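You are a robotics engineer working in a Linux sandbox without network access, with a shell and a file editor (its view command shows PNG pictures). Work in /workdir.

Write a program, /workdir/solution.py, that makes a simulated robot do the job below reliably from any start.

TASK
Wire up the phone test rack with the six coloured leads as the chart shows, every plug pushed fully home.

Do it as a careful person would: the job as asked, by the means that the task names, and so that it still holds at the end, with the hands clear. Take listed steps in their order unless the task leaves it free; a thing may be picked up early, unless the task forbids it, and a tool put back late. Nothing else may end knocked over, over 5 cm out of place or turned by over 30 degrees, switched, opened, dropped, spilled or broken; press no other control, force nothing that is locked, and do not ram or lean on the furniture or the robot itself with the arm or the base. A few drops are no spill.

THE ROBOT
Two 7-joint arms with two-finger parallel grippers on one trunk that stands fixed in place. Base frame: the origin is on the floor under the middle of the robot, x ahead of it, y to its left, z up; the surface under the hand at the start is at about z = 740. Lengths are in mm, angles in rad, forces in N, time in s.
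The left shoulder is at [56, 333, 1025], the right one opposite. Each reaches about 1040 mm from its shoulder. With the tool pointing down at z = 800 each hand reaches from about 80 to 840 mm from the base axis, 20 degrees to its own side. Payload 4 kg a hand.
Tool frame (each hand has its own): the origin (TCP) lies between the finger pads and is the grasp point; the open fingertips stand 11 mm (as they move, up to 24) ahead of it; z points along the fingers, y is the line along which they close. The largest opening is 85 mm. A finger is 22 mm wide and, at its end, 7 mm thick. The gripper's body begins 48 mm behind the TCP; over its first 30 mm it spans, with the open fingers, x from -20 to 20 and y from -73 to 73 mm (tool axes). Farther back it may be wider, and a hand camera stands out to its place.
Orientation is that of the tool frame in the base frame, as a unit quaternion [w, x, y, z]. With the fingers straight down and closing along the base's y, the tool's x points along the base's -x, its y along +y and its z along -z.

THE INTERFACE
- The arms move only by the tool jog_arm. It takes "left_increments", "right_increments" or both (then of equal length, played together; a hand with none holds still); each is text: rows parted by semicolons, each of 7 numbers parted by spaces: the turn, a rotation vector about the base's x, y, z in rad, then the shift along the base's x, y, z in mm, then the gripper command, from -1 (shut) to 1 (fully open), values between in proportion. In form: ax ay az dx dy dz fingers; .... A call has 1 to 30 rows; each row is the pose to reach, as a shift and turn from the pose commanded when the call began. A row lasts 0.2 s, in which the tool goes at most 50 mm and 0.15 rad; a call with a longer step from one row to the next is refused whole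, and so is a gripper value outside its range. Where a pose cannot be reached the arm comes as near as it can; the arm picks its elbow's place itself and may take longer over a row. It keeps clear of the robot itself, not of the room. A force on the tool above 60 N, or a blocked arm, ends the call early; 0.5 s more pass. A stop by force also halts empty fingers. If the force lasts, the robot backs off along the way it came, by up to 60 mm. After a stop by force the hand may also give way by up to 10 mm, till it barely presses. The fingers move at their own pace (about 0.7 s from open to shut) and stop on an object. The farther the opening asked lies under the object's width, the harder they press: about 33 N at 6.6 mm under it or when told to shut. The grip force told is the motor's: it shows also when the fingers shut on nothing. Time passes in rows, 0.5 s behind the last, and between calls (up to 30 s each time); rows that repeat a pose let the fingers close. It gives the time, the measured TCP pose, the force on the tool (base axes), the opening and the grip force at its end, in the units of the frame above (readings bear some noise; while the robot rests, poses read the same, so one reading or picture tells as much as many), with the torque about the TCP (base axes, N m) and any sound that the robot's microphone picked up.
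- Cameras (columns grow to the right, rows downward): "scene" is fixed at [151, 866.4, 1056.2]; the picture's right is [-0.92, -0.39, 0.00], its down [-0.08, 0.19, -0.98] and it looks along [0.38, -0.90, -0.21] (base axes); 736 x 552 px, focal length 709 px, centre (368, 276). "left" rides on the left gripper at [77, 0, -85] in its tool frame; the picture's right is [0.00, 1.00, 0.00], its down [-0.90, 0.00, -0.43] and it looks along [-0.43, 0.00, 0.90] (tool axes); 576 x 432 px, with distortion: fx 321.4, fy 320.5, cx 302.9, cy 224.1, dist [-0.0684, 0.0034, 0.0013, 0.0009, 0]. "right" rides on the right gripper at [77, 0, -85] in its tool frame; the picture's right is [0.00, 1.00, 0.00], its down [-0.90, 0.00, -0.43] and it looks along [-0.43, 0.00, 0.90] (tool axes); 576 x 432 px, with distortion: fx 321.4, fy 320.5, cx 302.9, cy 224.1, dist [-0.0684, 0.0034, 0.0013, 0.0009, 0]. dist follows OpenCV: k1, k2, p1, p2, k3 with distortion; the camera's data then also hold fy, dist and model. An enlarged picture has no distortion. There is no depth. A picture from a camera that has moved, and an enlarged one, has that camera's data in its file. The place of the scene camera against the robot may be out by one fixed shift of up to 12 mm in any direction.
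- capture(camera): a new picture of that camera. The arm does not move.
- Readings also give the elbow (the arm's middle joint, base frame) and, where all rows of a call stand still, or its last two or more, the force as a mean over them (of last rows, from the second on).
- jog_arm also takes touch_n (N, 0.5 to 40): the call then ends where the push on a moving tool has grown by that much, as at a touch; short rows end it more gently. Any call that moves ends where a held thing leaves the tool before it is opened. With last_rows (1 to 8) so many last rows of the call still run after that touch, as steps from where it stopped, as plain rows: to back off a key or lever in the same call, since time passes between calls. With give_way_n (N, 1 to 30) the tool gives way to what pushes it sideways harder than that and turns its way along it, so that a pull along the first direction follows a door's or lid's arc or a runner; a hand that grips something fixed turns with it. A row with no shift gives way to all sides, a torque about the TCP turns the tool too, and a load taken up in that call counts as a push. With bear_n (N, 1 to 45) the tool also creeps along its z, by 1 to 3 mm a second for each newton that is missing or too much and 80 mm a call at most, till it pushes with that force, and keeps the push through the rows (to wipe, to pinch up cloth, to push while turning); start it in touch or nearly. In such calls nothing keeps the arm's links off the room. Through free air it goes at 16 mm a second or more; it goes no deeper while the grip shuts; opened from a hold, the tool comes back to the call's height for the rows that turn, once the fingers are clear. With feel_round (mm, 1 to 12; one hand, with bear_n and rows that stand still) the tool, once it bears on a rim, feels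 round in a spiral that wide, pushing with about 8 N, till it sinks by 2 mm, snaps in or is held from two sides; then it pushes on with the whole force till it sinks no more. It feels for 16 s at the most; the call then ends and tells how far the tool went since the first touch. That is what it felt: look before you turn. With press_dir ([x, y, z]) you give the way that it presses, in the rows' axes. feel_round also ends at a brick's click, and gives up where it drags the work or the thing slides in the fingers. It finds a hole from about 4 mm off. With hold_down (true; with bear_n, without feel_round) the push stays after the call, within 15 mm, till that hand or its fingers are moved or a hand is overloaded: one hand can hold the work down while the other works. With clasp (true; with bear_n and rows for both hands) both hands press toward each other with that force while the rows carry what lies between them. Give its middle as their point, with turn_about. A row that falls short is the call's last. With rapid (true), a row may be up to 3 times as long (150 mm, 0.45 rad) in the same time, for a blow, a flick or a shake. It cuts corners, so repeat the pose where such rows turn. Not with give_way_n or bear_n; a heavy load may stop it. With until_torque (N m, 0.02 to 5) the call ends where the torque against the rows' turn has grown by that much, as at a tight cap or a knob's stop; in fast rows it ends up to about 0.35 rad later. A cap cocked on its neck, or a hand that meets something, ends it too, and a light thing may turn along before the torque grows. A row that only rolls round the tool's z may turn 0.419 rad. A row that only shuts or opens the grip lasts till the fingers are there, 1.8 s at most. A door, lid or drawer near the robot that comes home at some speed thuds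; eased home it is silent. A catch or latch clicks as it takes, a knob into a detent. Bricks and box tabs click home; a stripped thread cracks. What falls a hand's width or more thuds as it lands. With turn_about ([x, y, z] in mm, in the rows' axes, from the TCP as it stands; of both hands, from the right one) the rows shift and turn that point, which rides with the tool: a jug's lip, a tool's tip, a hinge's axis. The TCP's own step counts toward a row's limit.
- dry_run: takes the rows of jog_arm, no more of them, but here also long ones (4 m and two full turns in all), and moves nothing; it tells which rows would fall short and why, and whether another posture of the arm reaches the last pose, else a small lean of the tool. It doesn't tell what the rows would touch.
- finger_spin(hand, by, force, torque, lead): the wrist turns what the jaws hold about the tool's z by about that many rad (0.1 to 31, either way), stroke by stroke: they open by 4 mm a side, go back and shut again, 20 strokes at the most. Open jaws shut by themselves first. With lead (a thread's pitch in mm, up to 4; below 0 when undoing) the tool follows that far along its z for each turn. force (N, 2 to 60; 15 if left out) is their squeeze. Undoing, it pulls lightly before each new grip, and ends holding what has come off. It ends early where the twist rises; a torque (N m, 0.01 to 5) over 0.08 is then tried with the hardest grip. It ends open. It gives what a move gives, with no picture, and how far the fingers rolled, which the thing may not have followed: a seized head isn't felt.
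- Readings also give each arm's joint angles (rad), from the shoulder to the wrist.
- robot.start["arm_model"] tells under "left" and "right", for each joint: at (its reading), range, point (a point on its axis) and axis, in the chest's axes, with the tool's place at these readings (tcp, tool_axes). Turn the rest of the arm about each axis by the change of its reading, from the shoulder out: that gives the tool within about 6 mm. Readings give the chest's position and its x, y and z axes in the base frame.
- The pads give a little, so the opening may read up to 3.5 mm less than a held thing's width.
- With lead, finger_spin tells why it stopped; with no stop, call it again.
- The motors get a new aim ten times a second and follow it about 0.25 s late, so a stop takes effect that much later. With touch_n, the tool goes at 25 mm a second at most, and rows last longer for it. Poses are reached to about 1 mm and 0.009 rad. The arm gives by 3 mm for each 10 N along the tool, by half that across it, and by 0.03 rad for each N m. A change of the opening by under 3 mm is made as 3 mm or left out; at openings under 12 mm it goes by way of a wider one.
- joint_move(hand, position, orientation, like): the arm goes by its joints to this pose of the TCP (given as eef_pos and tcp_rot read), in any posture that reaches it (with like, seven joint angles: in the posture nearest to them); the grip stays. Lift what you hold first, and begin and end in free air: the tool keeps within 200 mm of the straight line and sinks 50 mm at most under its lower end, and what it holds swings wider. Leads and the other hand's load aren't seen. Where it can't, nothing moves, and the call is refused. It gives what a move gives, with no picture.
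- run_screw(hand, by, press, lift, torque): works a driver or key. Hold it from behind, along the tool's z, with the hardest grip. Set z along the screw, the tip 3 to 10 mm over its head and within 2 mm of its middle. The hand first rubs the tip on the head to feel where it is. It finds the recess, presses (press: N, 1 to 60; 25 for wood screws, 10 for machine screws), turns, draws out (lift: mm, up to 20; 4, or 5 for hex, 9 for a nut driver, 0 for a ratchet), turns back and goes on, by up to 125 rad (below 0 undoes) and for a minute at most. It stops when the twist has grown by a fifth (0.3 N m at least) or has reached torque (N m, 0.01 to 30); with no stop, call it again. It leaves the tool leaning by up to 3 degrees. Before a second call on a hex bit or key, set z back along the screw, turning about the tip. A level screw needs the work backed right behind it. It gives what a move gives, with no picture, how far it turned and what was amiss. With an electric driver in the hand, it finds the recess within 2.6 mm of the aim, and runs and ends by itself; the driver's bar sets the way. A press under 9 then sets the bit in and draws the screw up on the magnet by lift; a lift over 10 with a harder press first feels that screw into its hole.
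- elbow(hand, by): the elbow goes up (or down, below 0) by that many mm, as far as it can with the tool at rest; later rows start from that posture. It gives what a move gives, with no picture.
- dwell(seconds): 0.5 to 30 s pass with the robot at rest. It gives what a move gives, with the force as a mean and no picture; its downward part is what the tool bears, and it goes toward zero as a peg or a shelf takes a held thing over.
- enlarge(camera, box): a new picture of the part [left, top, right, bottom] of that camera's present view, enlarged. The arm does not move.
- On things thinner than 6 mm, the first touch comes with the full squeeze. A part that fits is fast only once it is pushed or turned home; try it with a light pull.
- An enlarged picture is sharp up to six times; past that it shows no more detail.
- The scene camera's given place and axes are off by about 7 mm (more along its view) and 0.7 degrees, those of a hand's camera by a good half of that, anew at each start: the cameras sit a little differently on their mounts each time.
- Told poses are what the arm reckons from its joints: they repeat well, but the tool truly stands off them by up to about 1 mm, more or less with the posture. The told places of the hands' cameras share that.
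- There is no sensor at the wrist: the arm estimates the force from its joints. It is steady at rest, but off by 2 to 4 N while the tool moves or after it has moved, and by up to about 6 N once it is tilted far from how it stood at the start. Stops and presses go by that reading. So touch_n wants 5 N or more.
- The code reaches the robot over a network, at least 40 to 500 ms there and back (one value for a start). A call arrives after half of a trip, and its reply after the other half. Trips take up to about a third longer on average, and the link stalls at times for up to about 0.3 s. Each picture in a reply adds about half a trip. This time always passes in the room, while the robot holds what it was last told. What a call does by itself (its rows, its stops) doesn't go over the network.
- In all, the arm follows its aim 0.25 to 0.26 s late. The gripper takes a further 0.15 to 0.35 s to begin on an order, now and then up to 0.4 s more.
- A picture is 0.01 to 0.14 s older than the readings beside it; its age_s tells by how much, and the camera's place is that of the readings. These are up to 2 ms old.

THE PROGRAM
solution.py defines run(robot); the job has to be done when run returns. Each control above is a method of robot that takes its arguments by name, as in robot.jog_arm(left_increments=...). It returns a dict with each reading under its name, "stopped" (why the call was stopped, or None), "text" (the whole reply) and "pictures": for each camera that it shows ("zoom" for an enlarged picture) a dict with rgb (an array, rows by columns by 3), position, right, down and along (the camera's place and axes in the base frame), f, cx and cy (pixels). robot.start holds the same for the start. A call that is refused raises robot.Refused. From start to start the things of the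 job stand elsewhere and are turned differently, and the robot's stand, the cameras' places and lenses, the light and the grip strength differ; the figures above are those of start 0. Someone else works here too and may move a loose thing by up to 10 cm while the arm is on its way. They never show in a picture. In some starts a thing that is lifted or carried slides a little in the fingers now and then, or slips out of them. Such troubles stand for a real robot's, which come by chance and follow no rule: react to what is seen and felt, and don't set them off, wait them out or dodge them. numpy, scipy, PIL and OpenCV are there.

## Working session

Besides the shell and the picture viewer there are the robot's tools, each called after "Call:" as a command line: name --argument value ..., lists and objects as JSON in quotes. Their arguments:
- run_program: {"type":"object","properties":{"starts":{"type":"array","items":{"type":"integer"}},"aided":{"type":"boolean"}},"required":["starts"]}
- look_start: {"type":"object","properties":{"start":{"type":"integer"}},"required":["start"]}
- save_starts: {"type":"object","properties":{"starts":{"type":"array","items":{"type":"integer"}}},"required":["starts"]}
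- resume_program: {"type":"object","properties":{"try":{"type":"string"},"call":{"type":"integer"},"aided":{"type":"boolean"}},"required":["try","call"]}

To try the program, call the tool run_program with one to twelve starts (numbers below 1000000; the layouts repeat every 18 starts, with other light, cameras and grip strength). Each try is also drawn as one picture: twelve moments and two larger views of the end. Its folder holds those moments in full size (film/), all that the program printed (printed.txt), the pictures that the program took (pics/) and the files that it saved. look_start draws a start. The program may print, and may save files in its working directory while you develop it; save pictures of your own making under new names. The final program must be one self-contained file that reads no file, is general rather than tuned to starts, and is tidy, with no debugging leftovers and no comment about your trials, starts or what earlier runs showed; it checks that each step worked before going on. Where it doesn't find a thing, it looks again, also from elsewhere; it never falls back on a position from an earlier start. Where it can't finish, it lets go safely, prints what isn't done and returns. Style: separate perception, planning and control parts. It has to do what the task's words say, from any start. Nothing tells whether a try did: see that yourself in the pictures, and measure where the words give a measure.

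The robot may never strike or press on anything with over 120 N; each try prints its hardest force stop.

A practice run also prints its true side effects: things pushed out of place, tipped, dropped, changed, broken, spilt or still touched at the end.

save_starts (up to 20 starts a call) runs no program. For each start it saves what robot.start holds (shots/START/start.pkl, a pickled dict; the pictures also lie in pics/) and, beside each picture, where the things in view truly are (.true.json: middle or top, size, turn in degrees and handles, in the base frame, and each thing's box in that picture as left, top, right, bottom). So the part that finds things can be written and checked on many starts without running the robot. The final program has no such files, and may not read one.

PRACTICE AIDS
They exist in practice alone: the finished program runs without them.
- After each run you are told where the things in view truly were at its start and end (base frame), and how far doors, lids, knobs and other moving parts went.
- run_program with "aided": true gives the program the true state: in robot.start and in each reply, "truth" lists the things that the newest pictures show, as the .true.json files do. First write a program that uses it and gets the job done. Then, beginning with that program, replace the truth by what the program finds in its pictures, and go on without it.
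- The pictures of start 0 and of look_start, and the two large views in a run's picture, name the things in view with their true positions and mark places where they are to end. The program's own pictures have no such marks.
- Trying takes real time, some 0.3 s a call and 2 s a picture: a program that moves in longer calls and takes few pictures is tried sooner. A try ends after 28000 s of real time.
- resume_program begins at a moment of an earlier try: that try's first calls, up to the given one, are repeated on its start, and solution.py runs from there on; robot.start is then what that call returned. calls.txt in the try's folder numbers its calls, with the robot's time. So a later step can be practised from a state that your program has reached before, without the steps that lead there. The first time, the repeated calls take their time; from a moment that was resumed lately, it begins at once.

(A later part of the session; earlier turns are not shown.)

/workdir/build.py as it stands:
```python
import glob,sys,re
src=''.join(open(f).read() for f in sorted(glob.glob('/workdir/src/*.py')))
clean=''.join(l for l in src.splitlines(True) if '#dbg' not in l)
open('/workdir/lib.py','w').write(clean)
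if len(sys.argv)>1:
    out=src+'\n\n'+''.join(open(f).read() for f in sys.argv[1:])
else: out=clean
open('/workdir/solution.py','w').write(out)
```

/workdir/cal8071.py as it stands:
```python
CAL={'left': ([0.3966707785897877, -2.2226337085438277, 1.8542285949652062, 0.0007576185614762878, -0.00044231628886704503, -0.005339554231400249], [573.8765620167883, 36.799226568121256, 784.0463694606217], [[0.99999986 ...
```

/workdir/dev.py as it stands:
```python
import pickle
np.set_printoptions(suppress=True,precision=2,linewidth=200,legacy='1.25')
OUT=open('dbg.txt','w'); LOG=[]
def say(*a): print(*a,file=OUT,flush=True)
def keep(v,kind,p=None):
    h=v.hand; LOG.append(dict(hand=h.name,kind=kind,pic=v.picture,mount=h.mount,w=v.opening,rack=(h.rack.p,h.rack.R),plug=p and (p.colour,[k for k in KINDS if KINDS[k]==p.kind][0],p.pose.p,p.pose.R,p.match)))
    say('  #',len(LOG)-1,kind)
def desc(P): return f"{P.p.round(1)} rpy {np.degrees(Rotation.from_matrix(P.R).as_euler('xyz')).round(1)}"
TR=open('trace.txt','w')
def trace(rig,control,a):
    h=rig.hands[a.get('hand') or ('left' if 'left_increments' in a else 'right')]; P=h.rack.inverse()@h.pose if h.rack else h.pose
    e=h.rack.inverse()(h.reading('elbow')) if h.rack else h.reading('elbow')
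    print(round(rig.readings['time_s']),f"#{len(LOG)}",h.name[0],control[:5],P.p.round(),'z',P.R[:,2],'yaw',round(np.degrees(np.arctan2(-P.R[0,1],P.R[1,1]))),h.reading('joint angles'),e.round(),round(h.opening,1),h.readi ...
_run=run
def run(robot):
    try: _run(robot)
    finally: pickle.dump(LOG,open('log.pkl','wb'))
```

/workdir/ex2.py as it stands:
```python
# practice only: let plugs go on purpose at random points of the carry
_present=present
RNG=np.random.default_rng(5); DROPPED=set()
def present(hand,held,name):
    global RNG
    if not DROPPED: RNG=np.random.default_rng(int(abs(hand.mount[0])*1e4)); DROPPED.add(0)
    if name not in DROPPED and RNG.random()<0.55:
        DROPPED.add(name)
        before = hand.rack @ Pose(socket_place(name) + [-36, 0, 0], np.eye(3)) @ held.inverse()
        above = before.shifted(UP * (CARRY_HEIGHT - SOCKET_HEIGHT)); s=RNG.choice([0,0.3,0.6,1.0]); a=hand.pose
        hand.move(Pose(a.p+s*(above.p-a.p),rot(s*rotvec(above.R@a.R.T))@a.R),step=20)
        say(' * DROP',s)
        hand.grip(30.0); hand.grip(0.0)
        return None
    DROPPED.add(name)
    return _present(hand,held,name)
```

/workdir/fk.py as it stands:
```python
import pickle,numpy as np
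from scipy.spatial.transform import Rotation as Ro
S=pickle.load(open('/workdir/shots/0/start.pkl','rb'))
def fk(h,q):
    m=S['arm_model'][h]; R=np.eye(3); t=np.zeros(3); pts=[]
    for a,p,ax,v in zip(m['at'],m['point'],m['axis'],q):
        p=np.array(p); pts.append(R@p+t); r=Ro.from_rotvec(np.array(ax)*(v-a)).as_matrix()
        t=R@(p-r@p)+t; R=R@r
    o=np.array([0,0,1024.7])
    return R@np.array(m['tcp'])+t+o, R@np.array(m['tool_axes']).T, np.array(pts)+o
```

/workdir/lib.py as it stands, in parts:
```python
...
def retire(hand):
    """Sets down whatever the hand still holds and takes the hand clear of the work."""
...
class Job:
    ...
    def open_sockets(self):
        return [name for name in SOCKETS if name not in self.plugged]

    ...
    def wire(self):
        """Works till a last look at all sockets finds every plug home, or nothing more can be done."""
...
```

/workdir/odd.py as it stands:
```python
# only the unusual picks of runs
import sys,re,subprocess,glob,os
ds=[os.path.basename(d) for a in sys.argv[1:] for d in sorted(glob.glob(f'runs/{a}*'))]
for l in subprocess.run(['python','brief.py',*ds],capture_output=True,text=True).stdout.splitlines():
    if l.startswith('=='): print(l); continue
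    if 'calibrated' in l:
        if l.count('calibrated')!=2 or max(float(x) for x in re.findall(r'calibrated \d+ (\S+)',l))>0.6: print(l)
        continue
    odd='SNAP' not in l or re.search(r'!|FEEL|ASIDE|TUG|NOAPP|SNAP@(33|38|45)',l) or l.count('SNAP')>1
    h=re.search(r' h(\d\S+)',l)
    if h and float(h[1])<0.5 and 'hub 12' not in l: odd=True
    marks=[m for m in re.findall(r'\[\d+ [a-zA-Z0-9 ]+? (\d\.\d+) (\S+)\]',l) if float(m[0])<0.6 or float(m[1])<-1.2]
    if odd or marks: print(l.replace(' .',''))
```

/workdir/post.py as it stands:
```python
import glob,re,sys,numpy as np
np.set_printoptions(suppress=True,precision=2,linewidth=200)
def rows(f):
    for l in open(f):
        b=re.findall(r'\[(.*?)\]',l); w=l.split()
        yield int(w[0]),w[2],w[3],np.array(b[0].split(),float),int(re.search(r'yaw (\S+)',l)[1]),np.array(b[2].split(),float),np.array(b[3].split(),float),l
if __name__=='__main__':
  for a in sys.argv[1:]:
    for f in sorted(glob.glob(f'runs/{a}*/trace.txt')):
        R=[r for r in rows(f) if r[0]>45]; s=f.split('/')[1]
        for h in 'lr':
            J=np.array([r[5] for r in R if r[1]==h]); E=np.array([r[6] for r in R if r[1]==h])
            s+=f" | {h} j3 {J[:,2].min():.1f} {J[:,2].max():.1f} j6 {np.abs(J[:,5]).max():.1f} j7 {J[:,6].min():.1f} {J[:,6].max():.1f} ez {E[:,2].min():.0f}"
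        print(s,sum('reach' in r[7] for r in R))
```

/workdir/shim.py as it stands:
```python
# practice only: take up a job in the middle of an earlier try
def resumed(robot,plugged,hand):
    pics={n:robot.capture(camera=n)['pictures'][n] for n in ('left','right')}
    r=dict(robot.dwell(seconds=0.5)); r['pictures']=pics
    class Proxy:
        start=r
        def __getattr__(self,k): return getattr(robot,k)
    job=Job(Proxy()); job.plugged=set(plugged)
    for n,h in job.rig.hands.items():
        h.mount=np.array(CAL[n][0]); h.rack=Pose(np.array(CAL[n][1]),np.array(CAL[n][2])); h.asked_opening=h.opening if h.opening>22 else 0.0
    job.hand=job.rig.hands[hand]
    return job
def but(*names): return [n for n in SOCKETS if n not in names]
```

Call:
resume_program --try "026_start4035" --call 336

```text
start 4035: the program ran to its end; ended at 599 s after 63 calls; force stops 0; side effects: none; picture: runs/040_start4035/film.png
truly, at the start (base frame, mm): black lead middle [319.0, 201.0, 742.0]; black barrel plug middle [426.0, 222.0, 745.0], turned -93.0 degrees; black barrel plug middle [424.0, 170.0, 745.0], turned -93.0 degrees; blue lead middle [260.0, 85.0, 743.0]; blue slim plug middle [358.0, 134.0, 744.0], turned -71.0 degrees; blue wide plug middle [365.0, 86.0, 745.0], turned -76.0 degrees; red lead middle [314.0, 34.0, 742.0]; red slim plug middle [422.0, 42.0, 744.0], turned -95.0 degrees; red wide plug middle [413.0, -8.0, 744.0], turned -100.0 degrees; white lead middle [334.0, -135.0, 742.0]; white wide plug middle [438.0, -105.0, 744.0], turned -88.0 degrees; white slim plug middle [439.0, -157.0, 744.0], turned -88.0 degrees; yellow lead middle [255.0, -215.0, 742.0]; yellow wide plug middle [356.0, -175.0, 744.0], turned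 -82.0 degrees; yellow slim plug middle [362.0, -227.0, 744.0], turned -82.0 degrees; green lead middle [258.0, -353.0, 742.0]
truly, at the end (base frame, mm): black lead middle [381.0, 154.0, 768.0]; black barrel plug middle [462.0, 282.0, 785.0], turned -89.0 degrees; black barrel plug middle [462.0, 26.0, 785.0], turned -90.0 degrees; blue lead middle [373.0, 86.0, 765.0]; blue slim plug middle [461.0, 192.0, 785.0], turned -90.0 degrees; blue wide plug middle [462.0, -20.0, 785.0], turned -90.0 degrees; red lead middle [366.0, 19.0, 763.0]; red slim plug middle [461.0, 102.0, 785.0], turned -90.0 degrees; red wide plug middle [462.0, -65.0, 785.0], turned -90.0 degrees; white lead middle [359.0, -139.0, 765.0]; white wide plug middle [462.0, -110.0, 785.0], turned -90.0 degrees; white slim plug middle [461.0, -171.0, 785.0], turned -90.0 degrees; yellow lead middle [359.0, -250.0, 764.0]; yellow wide plug middle [462.0, -217.0, 785.0], turned -90.0 degrees; yellow slim plug middle [461.0, -280.0, 785.0], turned -90.0 degrees; green lead middle [359.0, -367.0, 764.0]
[]
```

```bash
cd /workdir && python brief.py 040_start4035 | cut -c1-300; head -12 runs/040_start4035/trace.txt | cut -c1-170
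cat > ex3.py <<'E'
def _run(robot):
    job=resumed(robot,but('hub 1'),'left')
    job.wire()
    for h in job.rig.hands.values(): retire(h)
    print(job.open_sockets())
E
python build.py dev.py cal8071.py shim.py ex3.py
```

```text
== 040_start4035
 * POSTURE [ 0.74 1. 1.41 1.46 -0.83 1.7 -2.49] . [1 blue phone 0.0 0.] . [3 hub 12 V 0.93 1.5] [4 hub 1 0.94 0.9] [5 hub 2 0.96 0.9] . . . . . . s12 s13
blue blue phone 0.87 [-103.4 204.7 -40.9] [ 0.1 -0. 49.6] 545.3 l | off[16, 4] n14:0.87 t12.5/0.33 h0.93 e3.6 SNAP@12(0.5) . . . [19 hub 12 V 0.92 1.5] [20 hub 1 0.99 1.] [21 hub 2 0.98 1.] . . . . . .
514 #0 l jog_a [ 33. 346. 135.] z [-0.25 -0.   -0.97] yaw 0 [ 0.74  1.    1.41  1.46 -0.83  1.7  -2.49] [-143.  160.  462.] 85.1 [-0.  0.  0.] 
517 #0 l jog_a [ 36. 342. 229.] z [ 0.64  0.   -0.76] yaw 0 [ 1.46  0.7   1.97  2.24 -1.32  0.89 -1.98] [-369.  121.  558.] 85.1 [ 1.  1. -2.] 
524 #0 l joint [ 37. 342. 230.] z [ 0.65 -0.   -0.76] yaw 0 [-0.19  0.03 -0.39  2.21 -2.56 -0.25 -0.71] [-403.  401.  660.] 85.1 [ 1.  1. -0.] 
527 #0 l jog_a [ 32. 346. 135.] z [-0.25 -0.   -0.97] yaw -1 [-0.24  0.7  -0.59  1.41 -2.84 -1.38 -0.36] [-152.  464.  562.] 85.1 [ 1. -1.  1.] 
529 #1 l jog_a [ 31. 210. 135.] z [-0.25  0.   -0.97] yaw 0 [ 0.01  0.78 -0.65  1.29 -2.82 -1.42 -0.64] [-119.  398.  541.] 85.1 [-1.  0. -0.] 
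531 #3 l jog_a [ -0. 345. 170.] z [ 0. -0. -1.] yaw 0 [-0.39  0.44 -0.72  1.73 -2.82 -1.09 -0.43] [-253.  467.  622.] 85.1 [-0.  0. -1.] 
534 #3 r jog_a [ 32.  44. 135.] z [-0.25 -0.01 -0.97] yaw 0 [ 0.2   0.97 -0.86  1.03 -2.65 -1.56 -0.9 ] [ -76. -204.  482.] 85.1 [0. 0. 0.] 
536 #6 r jog_a [ 31. -78. 136.] z [-0.25  0.01 -0.97] yaw 0 [-0.1   0.87 -0.93  1.29 -2.64 -1.48 -0.79] [ -97. -306.  513.] 85.1 [-1.  1. -1.] 
538 #8 r jog_a [  33. -185.  135.] z [-0.25 -0.01 -0.97] yaw 0 [-0.32  0.83 -0.93  1.39 -2.62 -1.46 -0.62] [-125. -371.  527.] 85.1 [-1.  0.  1.] 
540 #10 r jog_a [  32. -306.  135.] z [-0.25  0.01 -0.97] yaw 0 [-0.56  0.82 -0.93  1.41 -2.59 -1.48 -0.4 ] [-162. -435.  531.] 85.1 [-0.  0. -1.] 
542 #12 r jog_a [   0. -319.  171.] z [ 0. -0. -1.] yaw 0 [-0.82  0.58 -1.08  1.71 -2.59 -1.19 -0.41] [-267. -436.  596.] 85.1 [-0.  0. -1.] 
543 #12 l jog_a [-25. 261. 135.] z [-0.25  0.   -0.97] yaw 0 [-0.14  0.65 -0.69  1.57 -2.85 -1.29 -0.6 ] [-167.  436.  578.] 85.1 [1. 1. 1.] 
```

Call:
resume_program --try "026_start8071" --call 328

```text
start 8071: the program ran to its end; ended at 652 s after 66 calls; force stops 0; side effects: none; picture: runs/041_start8071/film.png
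truly, at the start (base frame, mm): black lead middle [377.0, 314.0, 742.0]; black barrel plug middle [466.0, 378.0, 745.0], turned -68.0 degrees; black barrel plug middle [485.0, 330.0, 745.0], turned -68.0 degrees; blue lead middle [402.0, 224.0, 742.0]; blue slim plug middle [506.0, 200.0, 744.0], turned -117.0 degrees; blue wide plug middle [484.0, 153.0, 744.0], turned -117.0 degrees; red lead middle [365.0, 93.0, 742.0]; red slim plug middle [473.0, 94.0, 744.0], turned -103.0 degrees; red wide plug middle [462.0, 43.0, 744.0], turned -103.0 degrees; white lead middle [432.0, -8.0, 742.0]; white wide plug middle [529.0, 41.0, 744.0], turned -77.0 degrees; white slim plug middle [540.0, -10.0, 744.0], turned -77.0 degrees; yellow lead middle [336.0, -127.0, 742.0]; yellow wide plug middle [435.0, -81.0, 744.0], turned -79.0 degrees; yellow slim plug middle [444.0, -133.0, 744.0], turned -79.0 degrees; green lead middle [350.0, -325.0, 742.0]
truly, at the end (base frame, mm): black lead middle [486.0, 242.0, 771.0]; black barrel plug middle [562.0, 382.0, 785.0], turned -89.0 degrees; black barrel plug middle [562.0, 126.0, 785.0], turned -88.0 degrees; blue lead middle [479.0, 195.0, 765.0]; blue slim plug middle [561.0, 292.0, 785.0], turned -90.0 degrees; blue wide plug middle [562.0, 80.0, 785.0], turned -90.0 degrees; red lead middle [465.0, 118.0, 763.0]; red slim plug middle [561.0, 202.0, 785.0], turned -89.0 degrees; red wide plug middle [562.0, 35.0, 785.0], turned -90.0 degrees; white lead middle [459.0, -42.0, 764.0]; white wide plug middle [562.0, -10.0, 785.0], turned -90.0 degrees; white slim plug middle [561.0, -71.0, 784.0], turned -90.0 degrees; yellow lead middle [459.0, -150.0, 764.0]; yellow wide plug middle [562.0, -117.0, 785.0], turned -90.0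 degrees; yellow slim plug middle [561.0, -180.0, 785.0], turned -90.0 degrees; green lead middle [459.0, -269.0, 764.0]
[]
```

```bash
cd /workdir && python brief.py 041_start8071 | cut -c1-400; python - <<'E'
from fk import *
np.set_printoptions(suppress=True,precision=0)
a=np.array([1.46,0.7,1.97,2.24,-1.32,0.89,-1.98]); b=np.array([-0.19,0.03,-0.39,2.21,-2.56,-0.25,-0.71])
for s in np.linspace(0,1,7): print(fk('left',a+s*(b-a))[0])
E
cat > ex5.py <<'E'
# practice only: run the code for a plug on its side on flat ones
_lc=look_closely; FAKED=set()
def look_closely(hand,plug,kinds):
    seen=_lc(hand,plug,kinds)
    if seen and plug.colour in ('yellow','red') and plug.colour not in FAKED:
        FAKED.add(plug.colour); seen.kind=replace(seen.kind,height=seen.kind.width+0.5)
        say(' * FAKE')
    return seen
E
python build.py dev.py ex2.py
```

```text
== 041_start8071
 . . . . [4 hub 1 0.0 2.1] . . . . . . . s12 s13 * MISSED hub 1 0 0 s14 * MISSED hub 1 0 -80 s15
blue hub 1 0.9 [-33.4 85.2 -40.6] [ -2.4 0.2 -42. ] 587.6 l | off[-8, 28] n16:0.96 t16.0/0.46 h0.97 e3.5 SNAP@21(0.6) . . . . . . . . . . . .
[ 510.  276. 1014.]
[550. 296. 970.]
[573. 309. 946.]
[581. 315. 945.]
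[574. 313. 964.]
[550. 302. 991.]
[ 509.  280. 1015.]
```

Call:
run_program --starts '[200,202,204,206,208,210]'

```text
start 200: the program ran to its end; ended at 735 s after 487 calls; force stops 0; side effects: none; picture: runs/042_start200/film.png
truly, at the start (base frame, mm): black lead middle [290.0, 273.0, 742.0]; black barrel plug middle [382.0, 331.0, 745.0], turned -71.0 degrees; black barrel plug middle [399.0, 282.0, 745.0], turned -71.0 degrees; blue lead middle [336.0, 200.0, 742.0]; blue slim plug middle [439.0, 229.0, 744.0], turned -89.0 degrees; blue wide plug middle [442.0, 177.0, 744.0], turned -89.0 degrees; red lead middle [325.0, 66.0, 742.0]; red slim plug middle [432.0, 75.0, 744.0], turned -99.0 degrees; red wide plug middle [425.0, 23.0, 744.0], turned -99.0 degrees; white lead middle [282.0, -47.0, 742.0]; white wide plug middle [390.0, -28.0, 744.0], turned -83.0 degrees; white slim plug middle [383.0, -67.0, 744.0], turned -87.0 degrees; yellow lead middle [300.0, -122.0, 742.0]; yellow wide plug middle [407.0, -132.0, 744.0], turned -110.0 degrees; yellow slim plug middle [390.0, -181.0, 744.0], turned -109.0 degrees; green lead middle [274.0, -207.0, 742.0]
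truly, at the end (base frame, mm): black lead middle [382.0, 196.0, 769.0]; black barrel plug middle [462.0, 332.0, 785.0], turned -89.0 degrees; black barrel plug middle [462.0, 76.0, 785.0], turned -90.0 degrees; blue lead middle [378.0, 147.0, 765.0]; blue slim plug middle [461.0, 242.0, 785.0], turned -90.0 degrees; blue wide plug middle [462.0, 30.0, 785.0], turned -90.0 degrees; red lead middle [366.0, 66.0, 762.0]; red slim plug middle [461.0, 152.0, 785.0], turned -90.0 degrees; red wide plug middle [462.0, -15.0, 785.0], turned -90.0 degrees; white lead middle [359.0, -92.0, 764.0]; white wide plug middle [462.0, -60.0, 785.0], turned -90.0 degrees; white slim plug middle [461.0, -121.0, 785.0], turned -90.0 degrees; yellow lead middle [359.0, -197.0, 764.0]; yellow wide plug middle [462.0, -167.0, 785.0], turned -90.0 degrees; yellow slim plug middle [461.0, -230.0, 785.0], turned -90.0 degrees; green lead middle [359.0, -319.0, 764.0]
All twelve plugs are home.

start 202: the program ran to its end; ended at 853 s after 536 calls; force stops 0; side effects: none; picture: runs/042_start202/film.png
truly, at the start (base frame, mm): black lead middle [418.0, 217.0, 742.0]; black barrel plug middle [522.0, 249.0, 745.0], turned -86.0 degrees; black barrel plug middle [526.0, 197.0, 745.0], turned -86.0 degrees; blue lead middle [372.0, 154.0, 742.0]; blue slim plug middle [480.0, 161.0, 744.0], turned -101.0 degrees; blue wide plug middle [471.0, 109.0, 744.0], turned -101.0 degrees; red lead middle [401.0, -73.0, 742.0]; red slim plug middle [488.0, -15.0, 744.0], turned -65.0 degrees; red wide plug middle [510.0, -55.0, 744.0], turned -69.0 degrees; white lead middle [438.0, -168.0, 742.0]; white wide plug middle [538.0, -129.0, 744.0], turned -80.0 degrees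; white slim plug middle [547.0, -179.0, 744.0], turned -84.0 degrees; yellow lead middle [439.0, -289.0, 742.0]; yellow wide plug middle [541.0, -251.0, 744.0], turned -83.0 degrees; yellow slim plug middle [546.0, -303.0, 744.0], turned -83.0 degrees; green lead middle [375.0, -429.0, 742.0]
truly, at the end (base frame, mm): black lead middle [482.0, 155.0, 767.0]; black barrel plug middle [562.0, 282.0, 785.0], turned -89.0 degrees; black barrel plug middle [562.0, 26.0, 785.0], turned -90.0 degrees; blue lead middle [473.0, 88.0, 765.0]; blue slim plug middle [561.0, 192.0, 785.0], turned -90.0 degrees; blue wide plug middle [562.0, -20.0, 785.0], turned -90.0 degrees; red lead middle [465.0, 19.0, 765.0]; red slim plug middle [561.0, 102.0, 785.0], turned -90.0 degrees; red wide plug middle [562.0, -64.0, 785.0], turned -91.0 degrees; white lead middle [459.0, -139.0, 765.0]; white wide plug middle [562.0, -110.0, 785.0], turned -90.0 degrees; white slim plug middle [561.0, -171.0, 785.0], turned -90.0 degrees; yellow lead middle [459.0, -247.0, 764.0]; yellow wide plug middle [562.0, -217.0, 785.0], turned -90.0 degrees; yellow slim plug middle [561.0, -280.0, 785.0], turned -90.0 degrees; green lead middle [459.0, -370.0, 765.0]
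All twelve plugs are home.

start 204: the program ran to its end; ended at 1033 s after 524 calls; force stops 0; side effects: none; picture: runs/042_start204/film.png
truly, at the start (base frame, mm): black lead middle [428.0, 329.0, 742.0]; black barrel plug middle [534.0, 355.0, 745.0], turned -90.0 degrees; black barrel plug middle [535.0, 303.0, 745.0], turned -90.0 degrees; blue lead middle [380.0, 180.0, 742.0]; blue slim plug middle [486.0, 196.0, 744.0], turned -95.0 degrees; blue wide plug middle [483.0, 144.0, 744.0], turned -95.0 degrees; red lead middle [387.0, 70.0, 742.0]; red slim plug middle [492.0, 45.0, 744.0], turned -117.0 degrees; red wide plug middle [469.0, -2.0, 744.0], turned -117.0 degrees; white lead middle [408.0, -71.0, 742.0]; white wide plug middle [517.0, -70.0, 744.0], turned -104.0 degrees; white slim plug middle [504.0, -120.0, 744.0], turned -104.0 degrees; yellow lead middle [344.0, -184.0, 742.0]; yellow wide plug middle [443.0, -139.0, 744.0], turned -79.0 degrees; yellow slim plug middle [452.0, -191.0, 744.0], turned -79.0 degrees; green lead middle [415.0, -341.0, 742.0]
truly, at the end (base frame, mm): black lead middle [481.0, 204.0, 768.0]; black barrel plug middle [562.0, 332.0, 785.0], turned -89.0 degrees; black barrel plug middle [562.0, 76.0, 785.0], turned -91.0 degrees; blue lead middle [473.0, 137.0, 765.0]; blue slim plug middle [561.0, 242.0, 785.0], turned -90.0 degrees; blue wide plug middle [562.0, 30.0, 785.0], turned -90.0 degrees; red lead middle [466.0, 69.0, 763.0]; red slim plug middle [561.0, 152.0, 785.0], turned -90.0 degrees; red wide plug middle [562.0, -15.0, 785.0], turned -90.0 degrees; white lead middle [459.0, -89.0, 764.0]; white wide plug middle [562.0, -60.0, 785.0], turned -90.0 degrees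; white slim plug middle [561.0, -121.0, 785.0], turned -90.0 degrees; yellow lead middle [459.0, -200.0, 764.0]; yellow wide plug middle [562.0, -167.0, 785.0], turned -90.0 degrees; yellow slim plug middle [561.0, -230.0, 784.0], turned -90.0 degrees; green lead middle [459.0, -317.0, 764.0]
All twelve plugs are home.

start 206: the program ran to its end; ended at 935 s after 481 calls; force stops 0; side effects: none; picture: runs/042_start206/film.png
truly, at the start (base frame, mm): black lead middle [363.0, 267.0, 742.0]; black barrel plug middle [461.0, 314.0, 745.0], turned -78.0 degrees; black barrel plug middle [472.0, 263.0, 745.0], turned -78.0 degrees; blue lead middle [311.0, 115.0, 742.0]; blue slim plug middle [412.0, 152.0, 744.0], turned -84.0 degrees; blue wide plug middle [418.0, 100.0, 744.0], turned -84.0 degrees; red lead middle [427.0, 125.0, 744.0]; red slim plug middle [531.0, 147.0, 744.0], turned -93.0 degrees; red wide plug middle [530.0, 95.0, 744.0], turned -93.0 degrees; white lead middle [403.0, -58.0, 743.0]; white wide plug middle [504.0, -20.0, 744.0], turned -75.0 degrees; white slim plug middle [509.0, -57.0, 744.0], turned -78.0 degrees; yellow lead middle [415.0, -110.0, 742.0]; yellow wide plug middle [525.0, -123.0, 744.0], turned -106.0 degrees; yellow slim plug middle [503.0, -166.0, 744.0], turned -106.0 degrees; green lead middle [402.0, -336.0, 742.0]
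truly, at the end (base frame, mm): black lead middle [484.0, 254.0, 766.0]; black barrel plug middle [562.0, 382.0, 785.0], turned -89.0 degrees; black barrel plug middle [562.0, 126.0, 785.0], turned -90.0 degrees; blue lead middle [473.0, 187.0, 764.0]; blue slim plug middle [561.0, 292.0, 785.0], turned -90.0 degrees; blue wide plug middle [562.0, 80.0, 785.0], turned -90.0 degrees; red lead middle [466.0, 117.0, 761.0]; red slim plug middle [561.0, 202.0, 785.0], turned -90.0 degrees; red wide plug middle [562.0, 35.0, 785.0], turned -90.0 degrees; white lead middle [459.0, -42.0, 764.0]; white wide plug middle [562.0, -10.0, 785.0], turned -90.0 degrees; white slim plug middle [561.0, -71.0, 785.0], turned -90.0 degrees; yellow lead middle [459.0, -150.0, 764.0]; yellow wide plug middle [562.0, -117.0, 785.0], turned -90.0 degrees; yellow slim plug middle [561.0, -180.0, 785.0], turned -90.0 degrees; green lead middle [459.0, -269.0, 764.0]
All twelve plugs are home.

start 208: the program ran to its end; ended at 800 s after 475 calls; force stops 0; side effects: none; picture: runs/042_start208/film.png
truly, at the start (base frame, mm): black lead middle [408.0, 228.0, 742.0]; black barrel plug middle [517.0, 238.0, 745.0], turned -99.0 degrees; black barrel plug middle [509.0, 187.0, 745.0], turned -99.0 degrees; blue lead middle [324.0, 52.0, 742.0]; blue slim plug middle [422.0, 96.0, 744.0], turned -79.0 degrees; blue wide plug middle [433.0, 45.0, 744.0], turned -80.0 degrees; red lead middle [429.0, 48.0, 743.0]; red slim plug middle [524.0, 101.0, 744.0], turned -75.0 degrees; red wide plug middle [538.0, 51.0, 744.0], turned -75.0 degrees; white lead middle [410.0, -81.0, 742.0]; white wide plug middle [491.0, -8.0, 744.0], turned -62.0 degrees; white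 slim plug middle [515.0, -55.0, 744.0], turned -62.0 degrees; yellow lead middle [312.0, -174.0, 742.0]; yellow wide plug middle [421.0, -185.0, 744.0], turned -110.0 degrees; yellow slim plug middle [402.0, -234.0, 744.0], turned -110.0 degrees; green lead middle [397.0, -351.0, 742.0]
truly, at the end (base frame, mm): black lead middle [483.0, 154.0, 764.0]; black barrel plug middle [562.0, 282.0, 785.0], turned -90.0 degrees; black barrel plug middle [562.0, 26.0, 785.0], turned -91.0 degrees; blue lead middle [473.0, 87.0, 763.0]; blue slim plug middle [561.0, 192.0, 785.0], turned -90.0 degrees; blue wide plug middle [562.0, -20.0, 785.0], turned -91.0 degrees; red lead middle [466.0, 17.0, 762.0]; red slim plug middle [561.0, 102.0, 785.0], turned -90.0 degrees; red wide plug middle [562.0, -65.0, 785.0], turned -90.0 degrees; white lead middle [459.0, -140.0, 764.0]; white wide plug middle [562.0, -110.0, 785.0], turned -90.0 degrees; white slim plug middle [561.0, -171.0, 785.0], turned -90.0 degrees; yellow lead middle [459.0, -248.0, 764.0]; yellow wide plug middle [562.0, -217.0, 785.0], turned -90.0 degrees; yellow slim plug middle [561.0, -280.0, 785.0], turned -90.0 degrees; green lead middle [459.0, -369.0, 764.0]
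All twelve plugs are home.

start 210: the program ran to its end; ended at 973 s after 533 calls; force stops 0; side effects: none; picture: runs/042_start210/film.png
truly, at the start (base frame, mm): black lead middle [384.0, 287.0, 742.0]; black barrel plug middle [491.0, 267.0, 745.0], turned -114.0 degrees; black barrel plug middle [470.0, 219.0, 745.0], turned -114.0 degrees; blue lead middle [433.0, 48.0, 742.0]; blue slim plug middle [502.0, 131.0, 744.0], turned -54.0 degrees; blue wide plug middle [533.0, 90.0, 744.0], turned -53.0 degrees; red lead middle [384.0, -57.0, 742.0]; red slim plug middle [461.0, 18.0, 744.0], turned -62.0 degrees; red wide plug middle [489.0, -26.0, 744.0], turned -59.0 degrees; white lead middle [331.0, -111.0, 743.0]; white wide plug middle [439.0, -76.0, 745.0], turned -86.0 degrees; white slim plug middle [431.0, -127.0, 744.0], turned -83.0 degrees; yellow lead middle [419.0, -266.0, 742.0]; yellow wide plug middle [496.0, -189.0, 744.0], turned -59.0 degrees; yellow slim plug middle [522.0, -234.0, 744.0], turned -59.0 degrees; green lead middle [402.0, -380.0, 742.0]
truly, at the end (base frame, mm): black lead middle [482.0, 154.0, 768.0]; black barrel plug middle [562.0, 282.0, 785.0], turned -89.0 degrees; black barrel plug middle [562.0, 26.0, 785.0], turned -90.0 degrees; blue lead middle [473.0, 86.0, 763.0]; blue slim plug middle [561.0, 192.0, 785.0], turned -90.0 degrees; blue wide plug middle [562.0, -20.0, 785.0], turned -90.0 degrees; red lead middle [470.0, -1.0, 763.0]; red slim plug middle [561.0, 102.0, 785.0], turned -90.0 degrees; red wide plug middle [562.0, -65.0, 785.0], turned -90.0 degrees; white lead middle [465.0, -114.0, 764.0]; white wide plug middle [562.0, -110.0, 785.0], turned -90.0 degrees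; white slim plug middle [561.0, -171.0, 785.0], turned -90.0 degrees; yellow lead middle [459.0, -250.0, 764.0]; yellow wide plug middle [562.0, -217.0, 785.0], turned -90.0 degrees; yellow slim plug middle [561.0, -280.0, 785.0], turned -90.0 degrees; green lead middle [459.0, -370.0, 764.0]
All twelve plugs are home.
```

```bash
cd /workdir && python odd.py 042 | grep -vE "^\S+ .*n[0-9]+:[01]\.[0-9]+ t[0-9.]+/-?[0-9.]+ \* DROP [0-9.]+ (!thud None )?(s[0-9]+ ?)+$" | cut -c1-260; python post.py 042; ls runs/042_start200 runs/042_start200/film
```

```text
== 042_start200
green speaker 0.93 [-119.7 -284.3 -40.5] [ -0. -0.3 -35.3] 79.8 r | lean0.0 INDIRECT n5:1.0 t8.8/0.05 ASIDE [ -80. -277.3 -40.5] rpy [0. 0. 0.] s6
blue blue phone 1.0 [-21.1 242.4 -40.8] [ 0.1 -0.2 1.3] 332.1 l | n27:0.99 t12.4/0.1 * DROP 0.3 !thud None s28 * POSTURE [ 1.12 1.07 1.39 1.24 -1.01 1.83 -3.06] s29
blue hub 1 1.0 [-19.9 190.2 -40.4] [ 0.1 -0.3 -2.6] 564.7 l | lean0.0 INDIRECT n47:1.0 t16.0/0.57 ASIDE [-59. 169.3 -40.4] rpy [0. 0. 0.] s48
blue hub 1 1.0 [-33.5 193. -40.3] [ 0. -0.6 -15.2] 681.6 l | n58:1.0 t16.0/-0.01 h0.94 e0.4 SNAP@25(0.1) [66 hub 3 0.55 -0.8]
== 042_start202
blue hub 1 0.87 [-91. 171.2 -40.4] [ 0.1 -0.1 -17.7] 592.7 l | off[-12, -12] n46:0.9 t15.9/2.3 ASIDE [-115. 139.7 -40.4] rpy [0. 0. 0.] s47
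black hub 12 V 1.0 [-14.9 110.3 -39.6] [ 0.4 -0.4 -54.2] 616.8 l |NOAPPROACH * TUG [-36. 140. -43.] 0.3 False [0. 0. 0.] t2.7/-0.12 ASIDE [-59. 106. -39.5] rpy [0. 0. 0.] s48
blue hub 1 1.0 [-68.2 69.3 -40.5] [ -0.3 0.4 -45. ] 721.5 r | off[-12, -8] n55:0.87 t15.6/9.28 ASIDE [-66. 48.8 -40.4] rpy [0. 0. 0.] s56
== 042_start204
 left calibrated 11 0.41 s0 s1 right calibrated 11 0.97 s2 s3 s4
blue hub 1 1.0 [-37.6 99.9 -40.3] [ 0. -0.4 -8.4] 659.6 l | off[8, -12] n41:0.98 t16.0/5.54 ASIDE [-59. 31.3 -40.4] rpy [0. 0. 0.] s42 s43
== 042_start206
blue hub 1 0.86 [-142.4 65.2 -40.3] [ 0.1 -0. 6.1] 713.2 l | off[20, 8] n45:0.91 t16.0/2.46 ASIDE [-73. 70.3 -40.4] rpy [0. 0. 0.] s46
== 042_start208
== 042_start210
blue blue phone 0.98 [-15.6 250.4 -40.9] [ 0.2 -0. 44.5] 875.3 l | lean0.45 INDIRECT n60:0.99 t12.5/0.28 ASIDE [-59. 242.6 -40.8] rpy [0. 0. 0.] s61 s62
blue blue phone 0.99 [-65.8 252.9 -40.8] [-0. -0.1 47.9] 906.5 l | n63:0.99 t12.5/0.79 h0.96 e2.1 SNAP@21(0.8) [71 hub 3 0.58 -0.6]
042_start200 | l j3 -0.9 1.9 j6 1.8 j7 -3.1 -0.3 ez 438 | r j3 -1.1 0.5 j6 1.5 j7 -2.5 -0.3 ez 506 0
042_start202 | l j3 -1.1 0.1 j6 1.7 j7 -1.9 0.4 ez 461 | r j3 -1.1 -0.2 j6 1.7 j7 -2.1 0.7 ez 458 0
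042_start204 | l j3 -0.9 0.0 j6 1.7 j7 -2.0 -0.3 ez 465 | r j3 -0.8 1.8 j6 1.7 j7 -3.0 -0.3 ez 464 0
042_start206 | l j3 -1.0 0.5 j6 1.6 j7 -2.3 0.2 ez 477 | r j3 -0.8 -0.0 j6 1.7 j7 -1.6 -0.0 ez 463 0
042_start208 | l j3 -0.9 -0.0 j6 1.7 j7 -2.5 -0.3 ez 454 | r j3 -0.9 0.2 j6 1.7 j7 -2.4 -0.2 ez 458 0
042_start210 | l j3 -1.0 -0.1 j6 1.7 j7 -2.5 0.4 ez 455 | r j3 -0.9 0.1 j6 1.7 j7 -1.8 -0.1 ez 462 0
runs/042_start200:
calls.txt
dbg.txt
film
film.png
log.pkl
pics
printed.txt
solution.py
trace.txt

runs/042_start200/film:
00_0s.png
01_38s.png
02_77s.png
03_101s.png
04_128s.png
05_178s.png
06_225s.png
07_315s.png
08_394s.png
09_490s.png
10_670s.png
11_735s.png
```

```bash
cd /workdir && python build.py dev.py ex5.py && sed -n '/^class Job/,/def prepare/p;/def scan/,/def work_on/p' src/r_job.py
```

```text
class Job:
    """Keeps track of the leads and works through the chart."""

    def __init__(self, robot):
        self.rig = Rig(robot)
        self.hand = None
        self.loose = []
        self.plugged = set()
        self.setbacks = dict.fromkeys(SOCKETS, 0)
        self.misses = dict.fromkeys(SOCKETS, 0)
        self.bad_places = {name: [] for name in SOCKETS}
        self.hemmed_in = set()      # sockets whose plug had something in the fingers' way
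        self.deferred = set()       # sockets whose plug can't be got at till something else has moved
        self.strayed = set()        # leads that may have fallen

    def open_sockets(self):
        return [name for name in SOCKETS if name not in self.plugged]

    def open_kinds(self, colour):
        """The kinds as which a lead's loose plugs may show."""
        kinds = {socket_kind(name) for name in CHART[colour] if name not in self.plugged}
        return kinds | {kind.tipped for kind in kinds if colour in self.strayed}

    def use(self, name):
        """Makes this hand the working one; the other waits out of the way."""
        if self.hand is not None and self.hand.name != name:
            park(self.hand)
        self.hand = self.rig.hands[name]
        return self.hand

    def use_hand_for(self, *alongs):
        return self.use(hand_for(self.hand.rack, *alongs))

    def prepare(self):
    def scan(self, back, along, half_width=170):
        """Looks down on a place and notes the loose plugs that show there. One that is missed is kept in mind."""
        view = look_down(self.hand, [back, along, -SOCKET_HEIGHT], half_width)
        scan = Scan(view, self.hand.rack, obstacles(self.plugged))
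        keep(scan.view, "survey")  #dbg
        for plug in filter(scan.shows, self.loose):
            plug.match = 0.0
        lying = set(CHART) - hanging_colours(self.plugged)
        for colour in {socket_colour(name) for name in self.open_sockets()}:
            for plug in scan.plugs(colour, self.open_kinds(colour)):
                cords = scan.cords(lying - {colour}, besides=plug)
                plug.crowded = bool(scan.cover(cords, plug.pose(landing_points(plug.kind))) > 0.04)
                self.forget(plug)
                self.loose.append(plug)
        return scan

    def forget(self, plug):
        self.loose = [other for other in self.loose if np.linalg.norm(other.middle - plug.middle) > 12]

    def next_step(self):
        return next_step(self.loose, self.plugged, self.setbacks, self.deferred)

    def inspect(self, plug, socket):
        """A scan of the place where the plug for a socket is thought to lie: from right above, or else from aside,
        past what hangs over it. A plug that shows in none is forgotten."""
        plug.match = 0.0
        for back, aside in VIEWPOINTS:
            scan = self.scan(min(plug.middle[0], -60) + back, plug.middle[1] + aside)
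            if any(other.match and name == socket for other, name in pairings(self.loose, self.plugged)):
                break
            say(" * MISSED", socket, back, aside)  #dbg
            self.strayed.add(plug.colour)
        self.loose = [other for other in self.loose if other is not plug]
        return scan

    def choose(self):
        """The next plug, its socket and a scan from above it, or None."""
        for looks in range(8):
            step = self.next_step()
            if step is None:
                return None
            plug, socket = step
            hand = self.use_hand_for(plug.middle[1], SOCKETS[socket][0])
            scan = self.inspect(plug, socket)
            steps = [self.next_step()] if looks < 2 else pairings(self.loose, self.plugged)
            for other, socket in filter(None, steps):
                same = other.colour == plug.colour and np.linalg.norm(other.middle - plug.middle) < 30
                at_hand = looks >= 2 or hand_for(hand.rack, other.middle[1], SOCKETS[socket][0]) == hand.name
                if same and at_hand and other.match and scan.shows(other):
                    return other, socket, scan
        return None

    def search(self):
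        """Looks all over the bench for the plugs of open sockets. Returns one to work on as choose does, or None."""
        self.strayed = set(CHART)
        wanted = [SOCKETS[name][0] for name in self.open_sockets() if self.setbacks[name] < MOST_SETBACKS]
        for back in (-80, -190) if wanted else ():
            for along in sorted(SEARCH_SPOTS, key=lambda along: np.abs(np.subtract(wanted, along)).min()):
                self.use_hand_for(along)
                scan = self.scan(back, along)
                step = self.next_step()
                if step:
                    return self.choose() or (*step, scan)
        return None

    def work_on(self, plug, socket, scan):
```

Call:
run_program --starts '[211,213]'

```text
start 211: the program ran to its end; ended at 708 s after 397 calls; force stops 0; side effects: none; picture: runs/043_start211/film.png
truly, at the start (base frame, mm): black lead middle [380.0, 95.0, 743.0]; black barrel plug middle [490.0, 118.0, 745.0], turned -92.0 degrees; black barrel plug middle [483.0, 65.0, 745.0], turned -91.0 degrees; blue lead middle [449.0, 51.0, 742.0]; blue slim plug middle [556.0, 66.0, 744.0], turned -96.0 degrees; blue wide plug middle [552.0, 14.0, 744.0], turned -96.0 degrees; red lead middle [422.0, -56.0, 742.0]; red slim plug middle [530.0, -56.0, 744.0], turned -104.0 degrees; red wide plug middle [519.0, -107.0, 744.0], turned -104.0 degrees; white lead middle [442.0, -185.0, 742.0]; white wide plug middle [551.0, -180.0, 744.0], turned -101.0 degrees; white slim plug middle [540.0, -231.0, 744.0], turned -101.0 degrees; yellow lead middle [427.0, -363.0, 743.0]; yellow wide plug middle [513.0, -293.0, 744.0], turned -61.0 degrees; yellow slim plug middle [530.0, -341.0, 744.0], turned -65.0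 degrees; green lead middle [409.0, -424.0, 743.0]
truly, at the end (base frame, mm): black lead middle [532.0, 104.0, 769.0]; black barrel plug middle [612.0, 232.0, 785.0], turned -90.0 degrees; black barrel plug middle [612.0, -24.0, 786.0], turned -90.0 degrees; blue lead middle [523.0, 37.0, 763.0]; blue slim plug middle [611.0, 142.0, 785.0], turned -90.0 degrees; blue wide plug middle [612.0, -70.0, 785.0], turned -90.0 degrees; red lead middle [515.0, -32.0, 763.0]; red slim plug middle [611.0, 52.0, 785.0], turned -90.0 degrees; red wide plug middle [612.0, -115.0, 785.0], turned -90.0 degrees; white lead middle [509.0, -192.0, 764.0]; white wide plug middle [612.0, -160.0, 785.0], turned -90.0 degrees; white slim plug middle [611.0, -221.0, 785.0], turned -90.0 degrees; yellow lead middle [510.0, -312.0, 765.0]; yellow wide plug middle [612.0, -267.0, 785.0], turned -89.0 degrees; yellow slim plug middle [611.0, -330.0, 785.0], turned -90.0 degrees; green lead middle [513.0, -396.0, 767.0]
All twelve plugs are home.

start 213: the program ran to its end; ended at 581 s after 391 calls; force stops 0; side effects: none; picture: runs/043_start213/film.png
truly, at the start (base frame, mm): black lead middle [430.0, 238.0, 742.0]; black barrel plug middle [539.0, 242.0, 745.0], turned -102.0 degrees; black barrel plug middle [528.0, 191.0, 745.0], turned -102.0 degrees; blue lead middle [339.0, 7.0, 742.0]; blue slim plug middle [443.0, 35.0, 744.0], turned -89.0 degrees; blue wide plug middle [445.0, -17.0, 744.0], turned -89.0 degrees; red lead middle [450.0, -4.0, 743.0]; red slim plug middle [525.0, 71.0, 744.0], turned -105.0 degrees; red wide plug middle [512.0, 21.0, 744.0], turned -105.0 degrees; white lead middle [387.0, -121.0, 742.0]; white wide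 plug middle [495.0, -105.0, 744.0], turned -95.0 degrees; white slim plug middle [489.0, -157.0, 744.0], turned -95.0 degrees; yellow lead middle [416.0, -227.0, 743.0]; yellow wide plug middle [530.0, -208.0, 744.0], turned -92.0 degrees; yellow slim plug middle [510.0, -260.0, 744.0], turned -85.0 degrees; green lead middle [336.0, -276.0, 742.0]
truly, at the end (base frame, mm): black lead middle [484.0, 154.0, 764.0]; black barrel plug middle [562.0, 282.0, 785.0], turned -90.0 degrees; black barrel plug middle [562.0, 26.0, 785.0], turned -90.0 degrees; blue lead middle [473.0, 85.0, 763.0]; blue slim plug middle [561.0, 192.0, 785.0], turned -90.0 degrees; blue wide plug middle [562.0, -20.0, 785.0], turned -90.0 degrees; red lead middle [481.0, -11.0, 764.0]; red slim plug middle [561.0, 102.0, 785.0], turned -90.0 degrees; red wide plug middle [562.0, -65.0, 785.0], turned -90.0 degrees; white lead middle [459.0, -139.0, 764.0]; white wide plug middle [562.0, -110.0, 785.0], turned -90.0 degrees; white slim plug middle [561.0, -171.0, 785.0], turned -90.0 degrees; yellow lead middle [460.0, -261.0, 764.0]; yellow wide plug middle [562.0, -217.0, 785.0], turned -90.0 degrees; yellow slim plug middle [561.0, -280.0, 785.0], turned -90.0 degrees; green lead middle [463.0, -346.0, 766.0]
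All twelve plugs are home.
```

```bash
cd /workdir && python odd.py 043 | cut -c1-260
```

```text
== 043_start211
yellow jig USB 1.0 [ -71.6 -209.1 -40.9] [-0. -0.1 42.8] 179.5 r | n12:0.99 * FAKE t12.3/-0.49 ASIDE [ -87. -223.1 -38.5] rpy [0. 0. 0.] * TIP s13
red hub 2 1.0 [-93.3 2.7 -40.4] [ 0.1 -0.2 -14.3] 340.5 r | n23:1.0 * FAKE t15.9/-0.4 ASIDE [-108. -8.4 -36.8] rpy [0. 0. 0.] * TIP s24
== 043_start213
yellow jig USB 1.0 [ -44.3 -196.8 -40.9] [ 0.3 -0.1 48.8] 150.1 r | lean0.22 n11:0.99 * FAKE t12.3/-0.39 ASIDE [ -59. -219.3 -38.5] rpy [0. 0. 0.] * TIP s12
red hub 2 1.0 [-50.1 80.6 -40.5] [ 0. -0.2 -15.3] 210.9 r | n16:1.0 * FAKE t16.0/0.04 ASIDE [-59. 61.8 -36.8] rpy [0. 0. 0.] * TIP s17
```

```bash
cd /workdir && python build.py && awk 'length>120' solution.py; grep -nE "dbg|say\(|keep\(|trace\(|open\(|pickle" solution.py; python -m pyflakes solution.py 2>&1 | head; sed -n '/    def work_on/,$p' solution.py; cp solution.py keep/solution_044.py; rm -rf keep/src_044; cp -r src keep/src_044; wc -l solution.py
```

```text
python3.13: No module named pyflakes
    def work_on(self, plug, socket, scan):
        """One try at getting a plug into its socket, or else to a better place on the bench."""
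        hand = self.hand
        waiting = [other for other, _ in pairings(self.loose, self.plugged)]
        too_soon = buries(plug, socket, waiting) and not self.setbacks[socket]
        approach = plan_approach(hand, scan, plug, self.plugged, hand.failed, None if too_soon else socket)
        stuck = approach is None or socket in self.hemmed_in
        tug = plan_tug(hand, scan, plug, self.plugged, hand.failed) if stuck else None
        if not tug and not approach:
            self.setbacks[socket] += socket in self.deferred
            self.deferred.add(socket)
            return
        self.hemmed_in.discard(socket)
        self.deferred.clear()
        if tug:
            self.draw_out(scan, plug, socket, *tug)
        else:
            self.pick_up(scan, plug, socket, approach)
        self.setbacks[socket] += socket not in self.plugged

    def pick_up(self, scan, plug, socket, approach):
        """Takes a plug by its body and, if the grasp will do, goes on to the socket."""
        hand = self.hand
        seen = hover(hand, plug, approach) and look_closely(hand, plug, self.open_kinds(plug.colour))
        if not seen:
            if self.setbacks[socket]:
                self.hemmed_in.add(socket)
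            rise(hand)
            return
        if socket_kind(socket) not in (seen.kind, seen.kind.tipped):
            socket = other_end(socket)
        held, landed = take(hand, seen, approach)
        if landed > 1.8 or seen.kind.on_side or not holds(hand, seen.kind):
            self.bad_places[socket].append(seen.middle)
            self.strayed.add(plug.colour)
            approach.direct = False
        if not 6 < hand.opening < seen.kind.width + JAW_SLACK - 1:
            if landed > 4:
                self.hemmed_in.add(socket)
            hand.grip(seen.kind.width + JAW_SLACK)
            withdraw(hand, approach)
        elif not approach.direct:
            self.put_aside(scan, seen, held, socket, 14.0)
        else:
            withdraw(hand, approach)
            self.plug_in(scan, seen, held, socket)

    def plug_in(self, scan, plug, held, socket):
        """Puts the held plug into the socket, or else back on the bench; plug tells how it lay.
        One that goes in time and again without a snap is left there and pushed from behind."""
        hand = self.hand
        presented = holds(hand, plug.kind) and present(hand, held, socket)
        entered = presented and insert(hand, *presented, plug.kind, feel=self.misses[socket] > 0)
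        if entered and (self.rig.snapped or self.misses[socket] >= 2):
            let_go(hand, plug.kind)
            self.forget(plug)
            if self.rig.snapped:
                self.plugged.add(socket)
            else:
                self.check([socket], doubted=True)
            return
        self.misses[socket] += bool(presented)
        back_off(hand)
        if hand.opening > 1:
            self.put_aside(scan, plug, held, socket, CARRY_HEIGHT)

    def draw_out(self, scan, plug, socket, stretch, approach):
        """Draws a plug that the fingers can't get at into the open by a stretch of its cord."""
        hand = self.hand
        if not hover(hand, stretch, approach):
            rise(hand)
            return
        take(hand, stretch, approach)
        if 1 < hand.opening < 7.5:
            self.bad_places[socket].append(plug.middle)
            self.put_aside(scan, plug, hand.pose.inverse() @ hand.rack @ plug.pose, socket, 8.0)
        else:
            hand.failed.append(grasp_for(stretch, approach.lean, approach.turned))
            hand.grip(CORD.width + JAW_SLACK)
            withdraw(hand, approach)

    def put_aside(self, scan, plug, held, socket, lift):
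        """Lays the held plug down where it is easy to take; plug tells how it lay."""
        grasp = plug.pose @ held.inverse()
        rest = plan_rest(self.hand, scan, plug, grasp, socket, self.plugged, self.bad_places[socket]) or plug.pose
        lay_down(self.hand, held, plug.kind, rest, lift)
        if plug.kind.on_side:
            topple(self.hand, plug.kind, (-1) ** self.setbacks[socket])
        rise(self.hand)
        self.forget(plug)
        self.loose.append(Plug(plug.colour, plug.kind, rest))

    def check(self, names, doubted=False):
        """Looks at neighbouring sockets from above, pushes home what stands out or is doubted,
        and notes which are plugged."""
        places = [SOCKETS[name][0] for name in names]
        hand = self.use_hand_for(*places)
        for pushes_left in (2, 1, 0):
            view = look_down(hand, [-22, np.mean(places), 0], np.ptp(places) * 0.6 + 50)
            seated = {name: find_seated(view, hand.rack, name, name in self.plugged) for name in names}
            standing = {name: plug for name, plug in seated.items() if plug and (doubted or plug.pose.p[0] < -HOME_GAP)}
            if not standing or not pushes_left:
                break
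            for name, plug in standing.items():
                push_from_behind(hand, name, max(0.0, -plug.pose.p[0]))
            doubted = False
        self.plugged -= set(names)
        self.plugged |= {name for name, plug in seated.items() if plug and name not in standing}

    def wire(self):
        """Works till a last look at all sockets finds every plug home, or nothing more can be done."""
        checked = False
        for _ in range(120):
            step = self.choose() or (checked and self.search())
            if step:
                self.work_on(*step)
            elif checked:
                return
            else:
                for names in CHECK_GROUPS:
                    self.check(names)
            checked = not step


def run(robot):
    job = Job(robot)
    try:
        if job.prepare():
            job.wire()
        else:
            print("The rack could not be located.")
    except robot.Refused as refusal:
        print("A move was refused:", refusal)
    for hand in job.rig.hands.values():
        if hand.rack is not None:
            retire(hand)
    missing = [f"{socket_colour(name)} lead in {name}" for name in job.open_sockets()]
    print("Not done: " + ", ".join(missing) if missing else "All twelve plugs are home.")
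1568 solution.py
```

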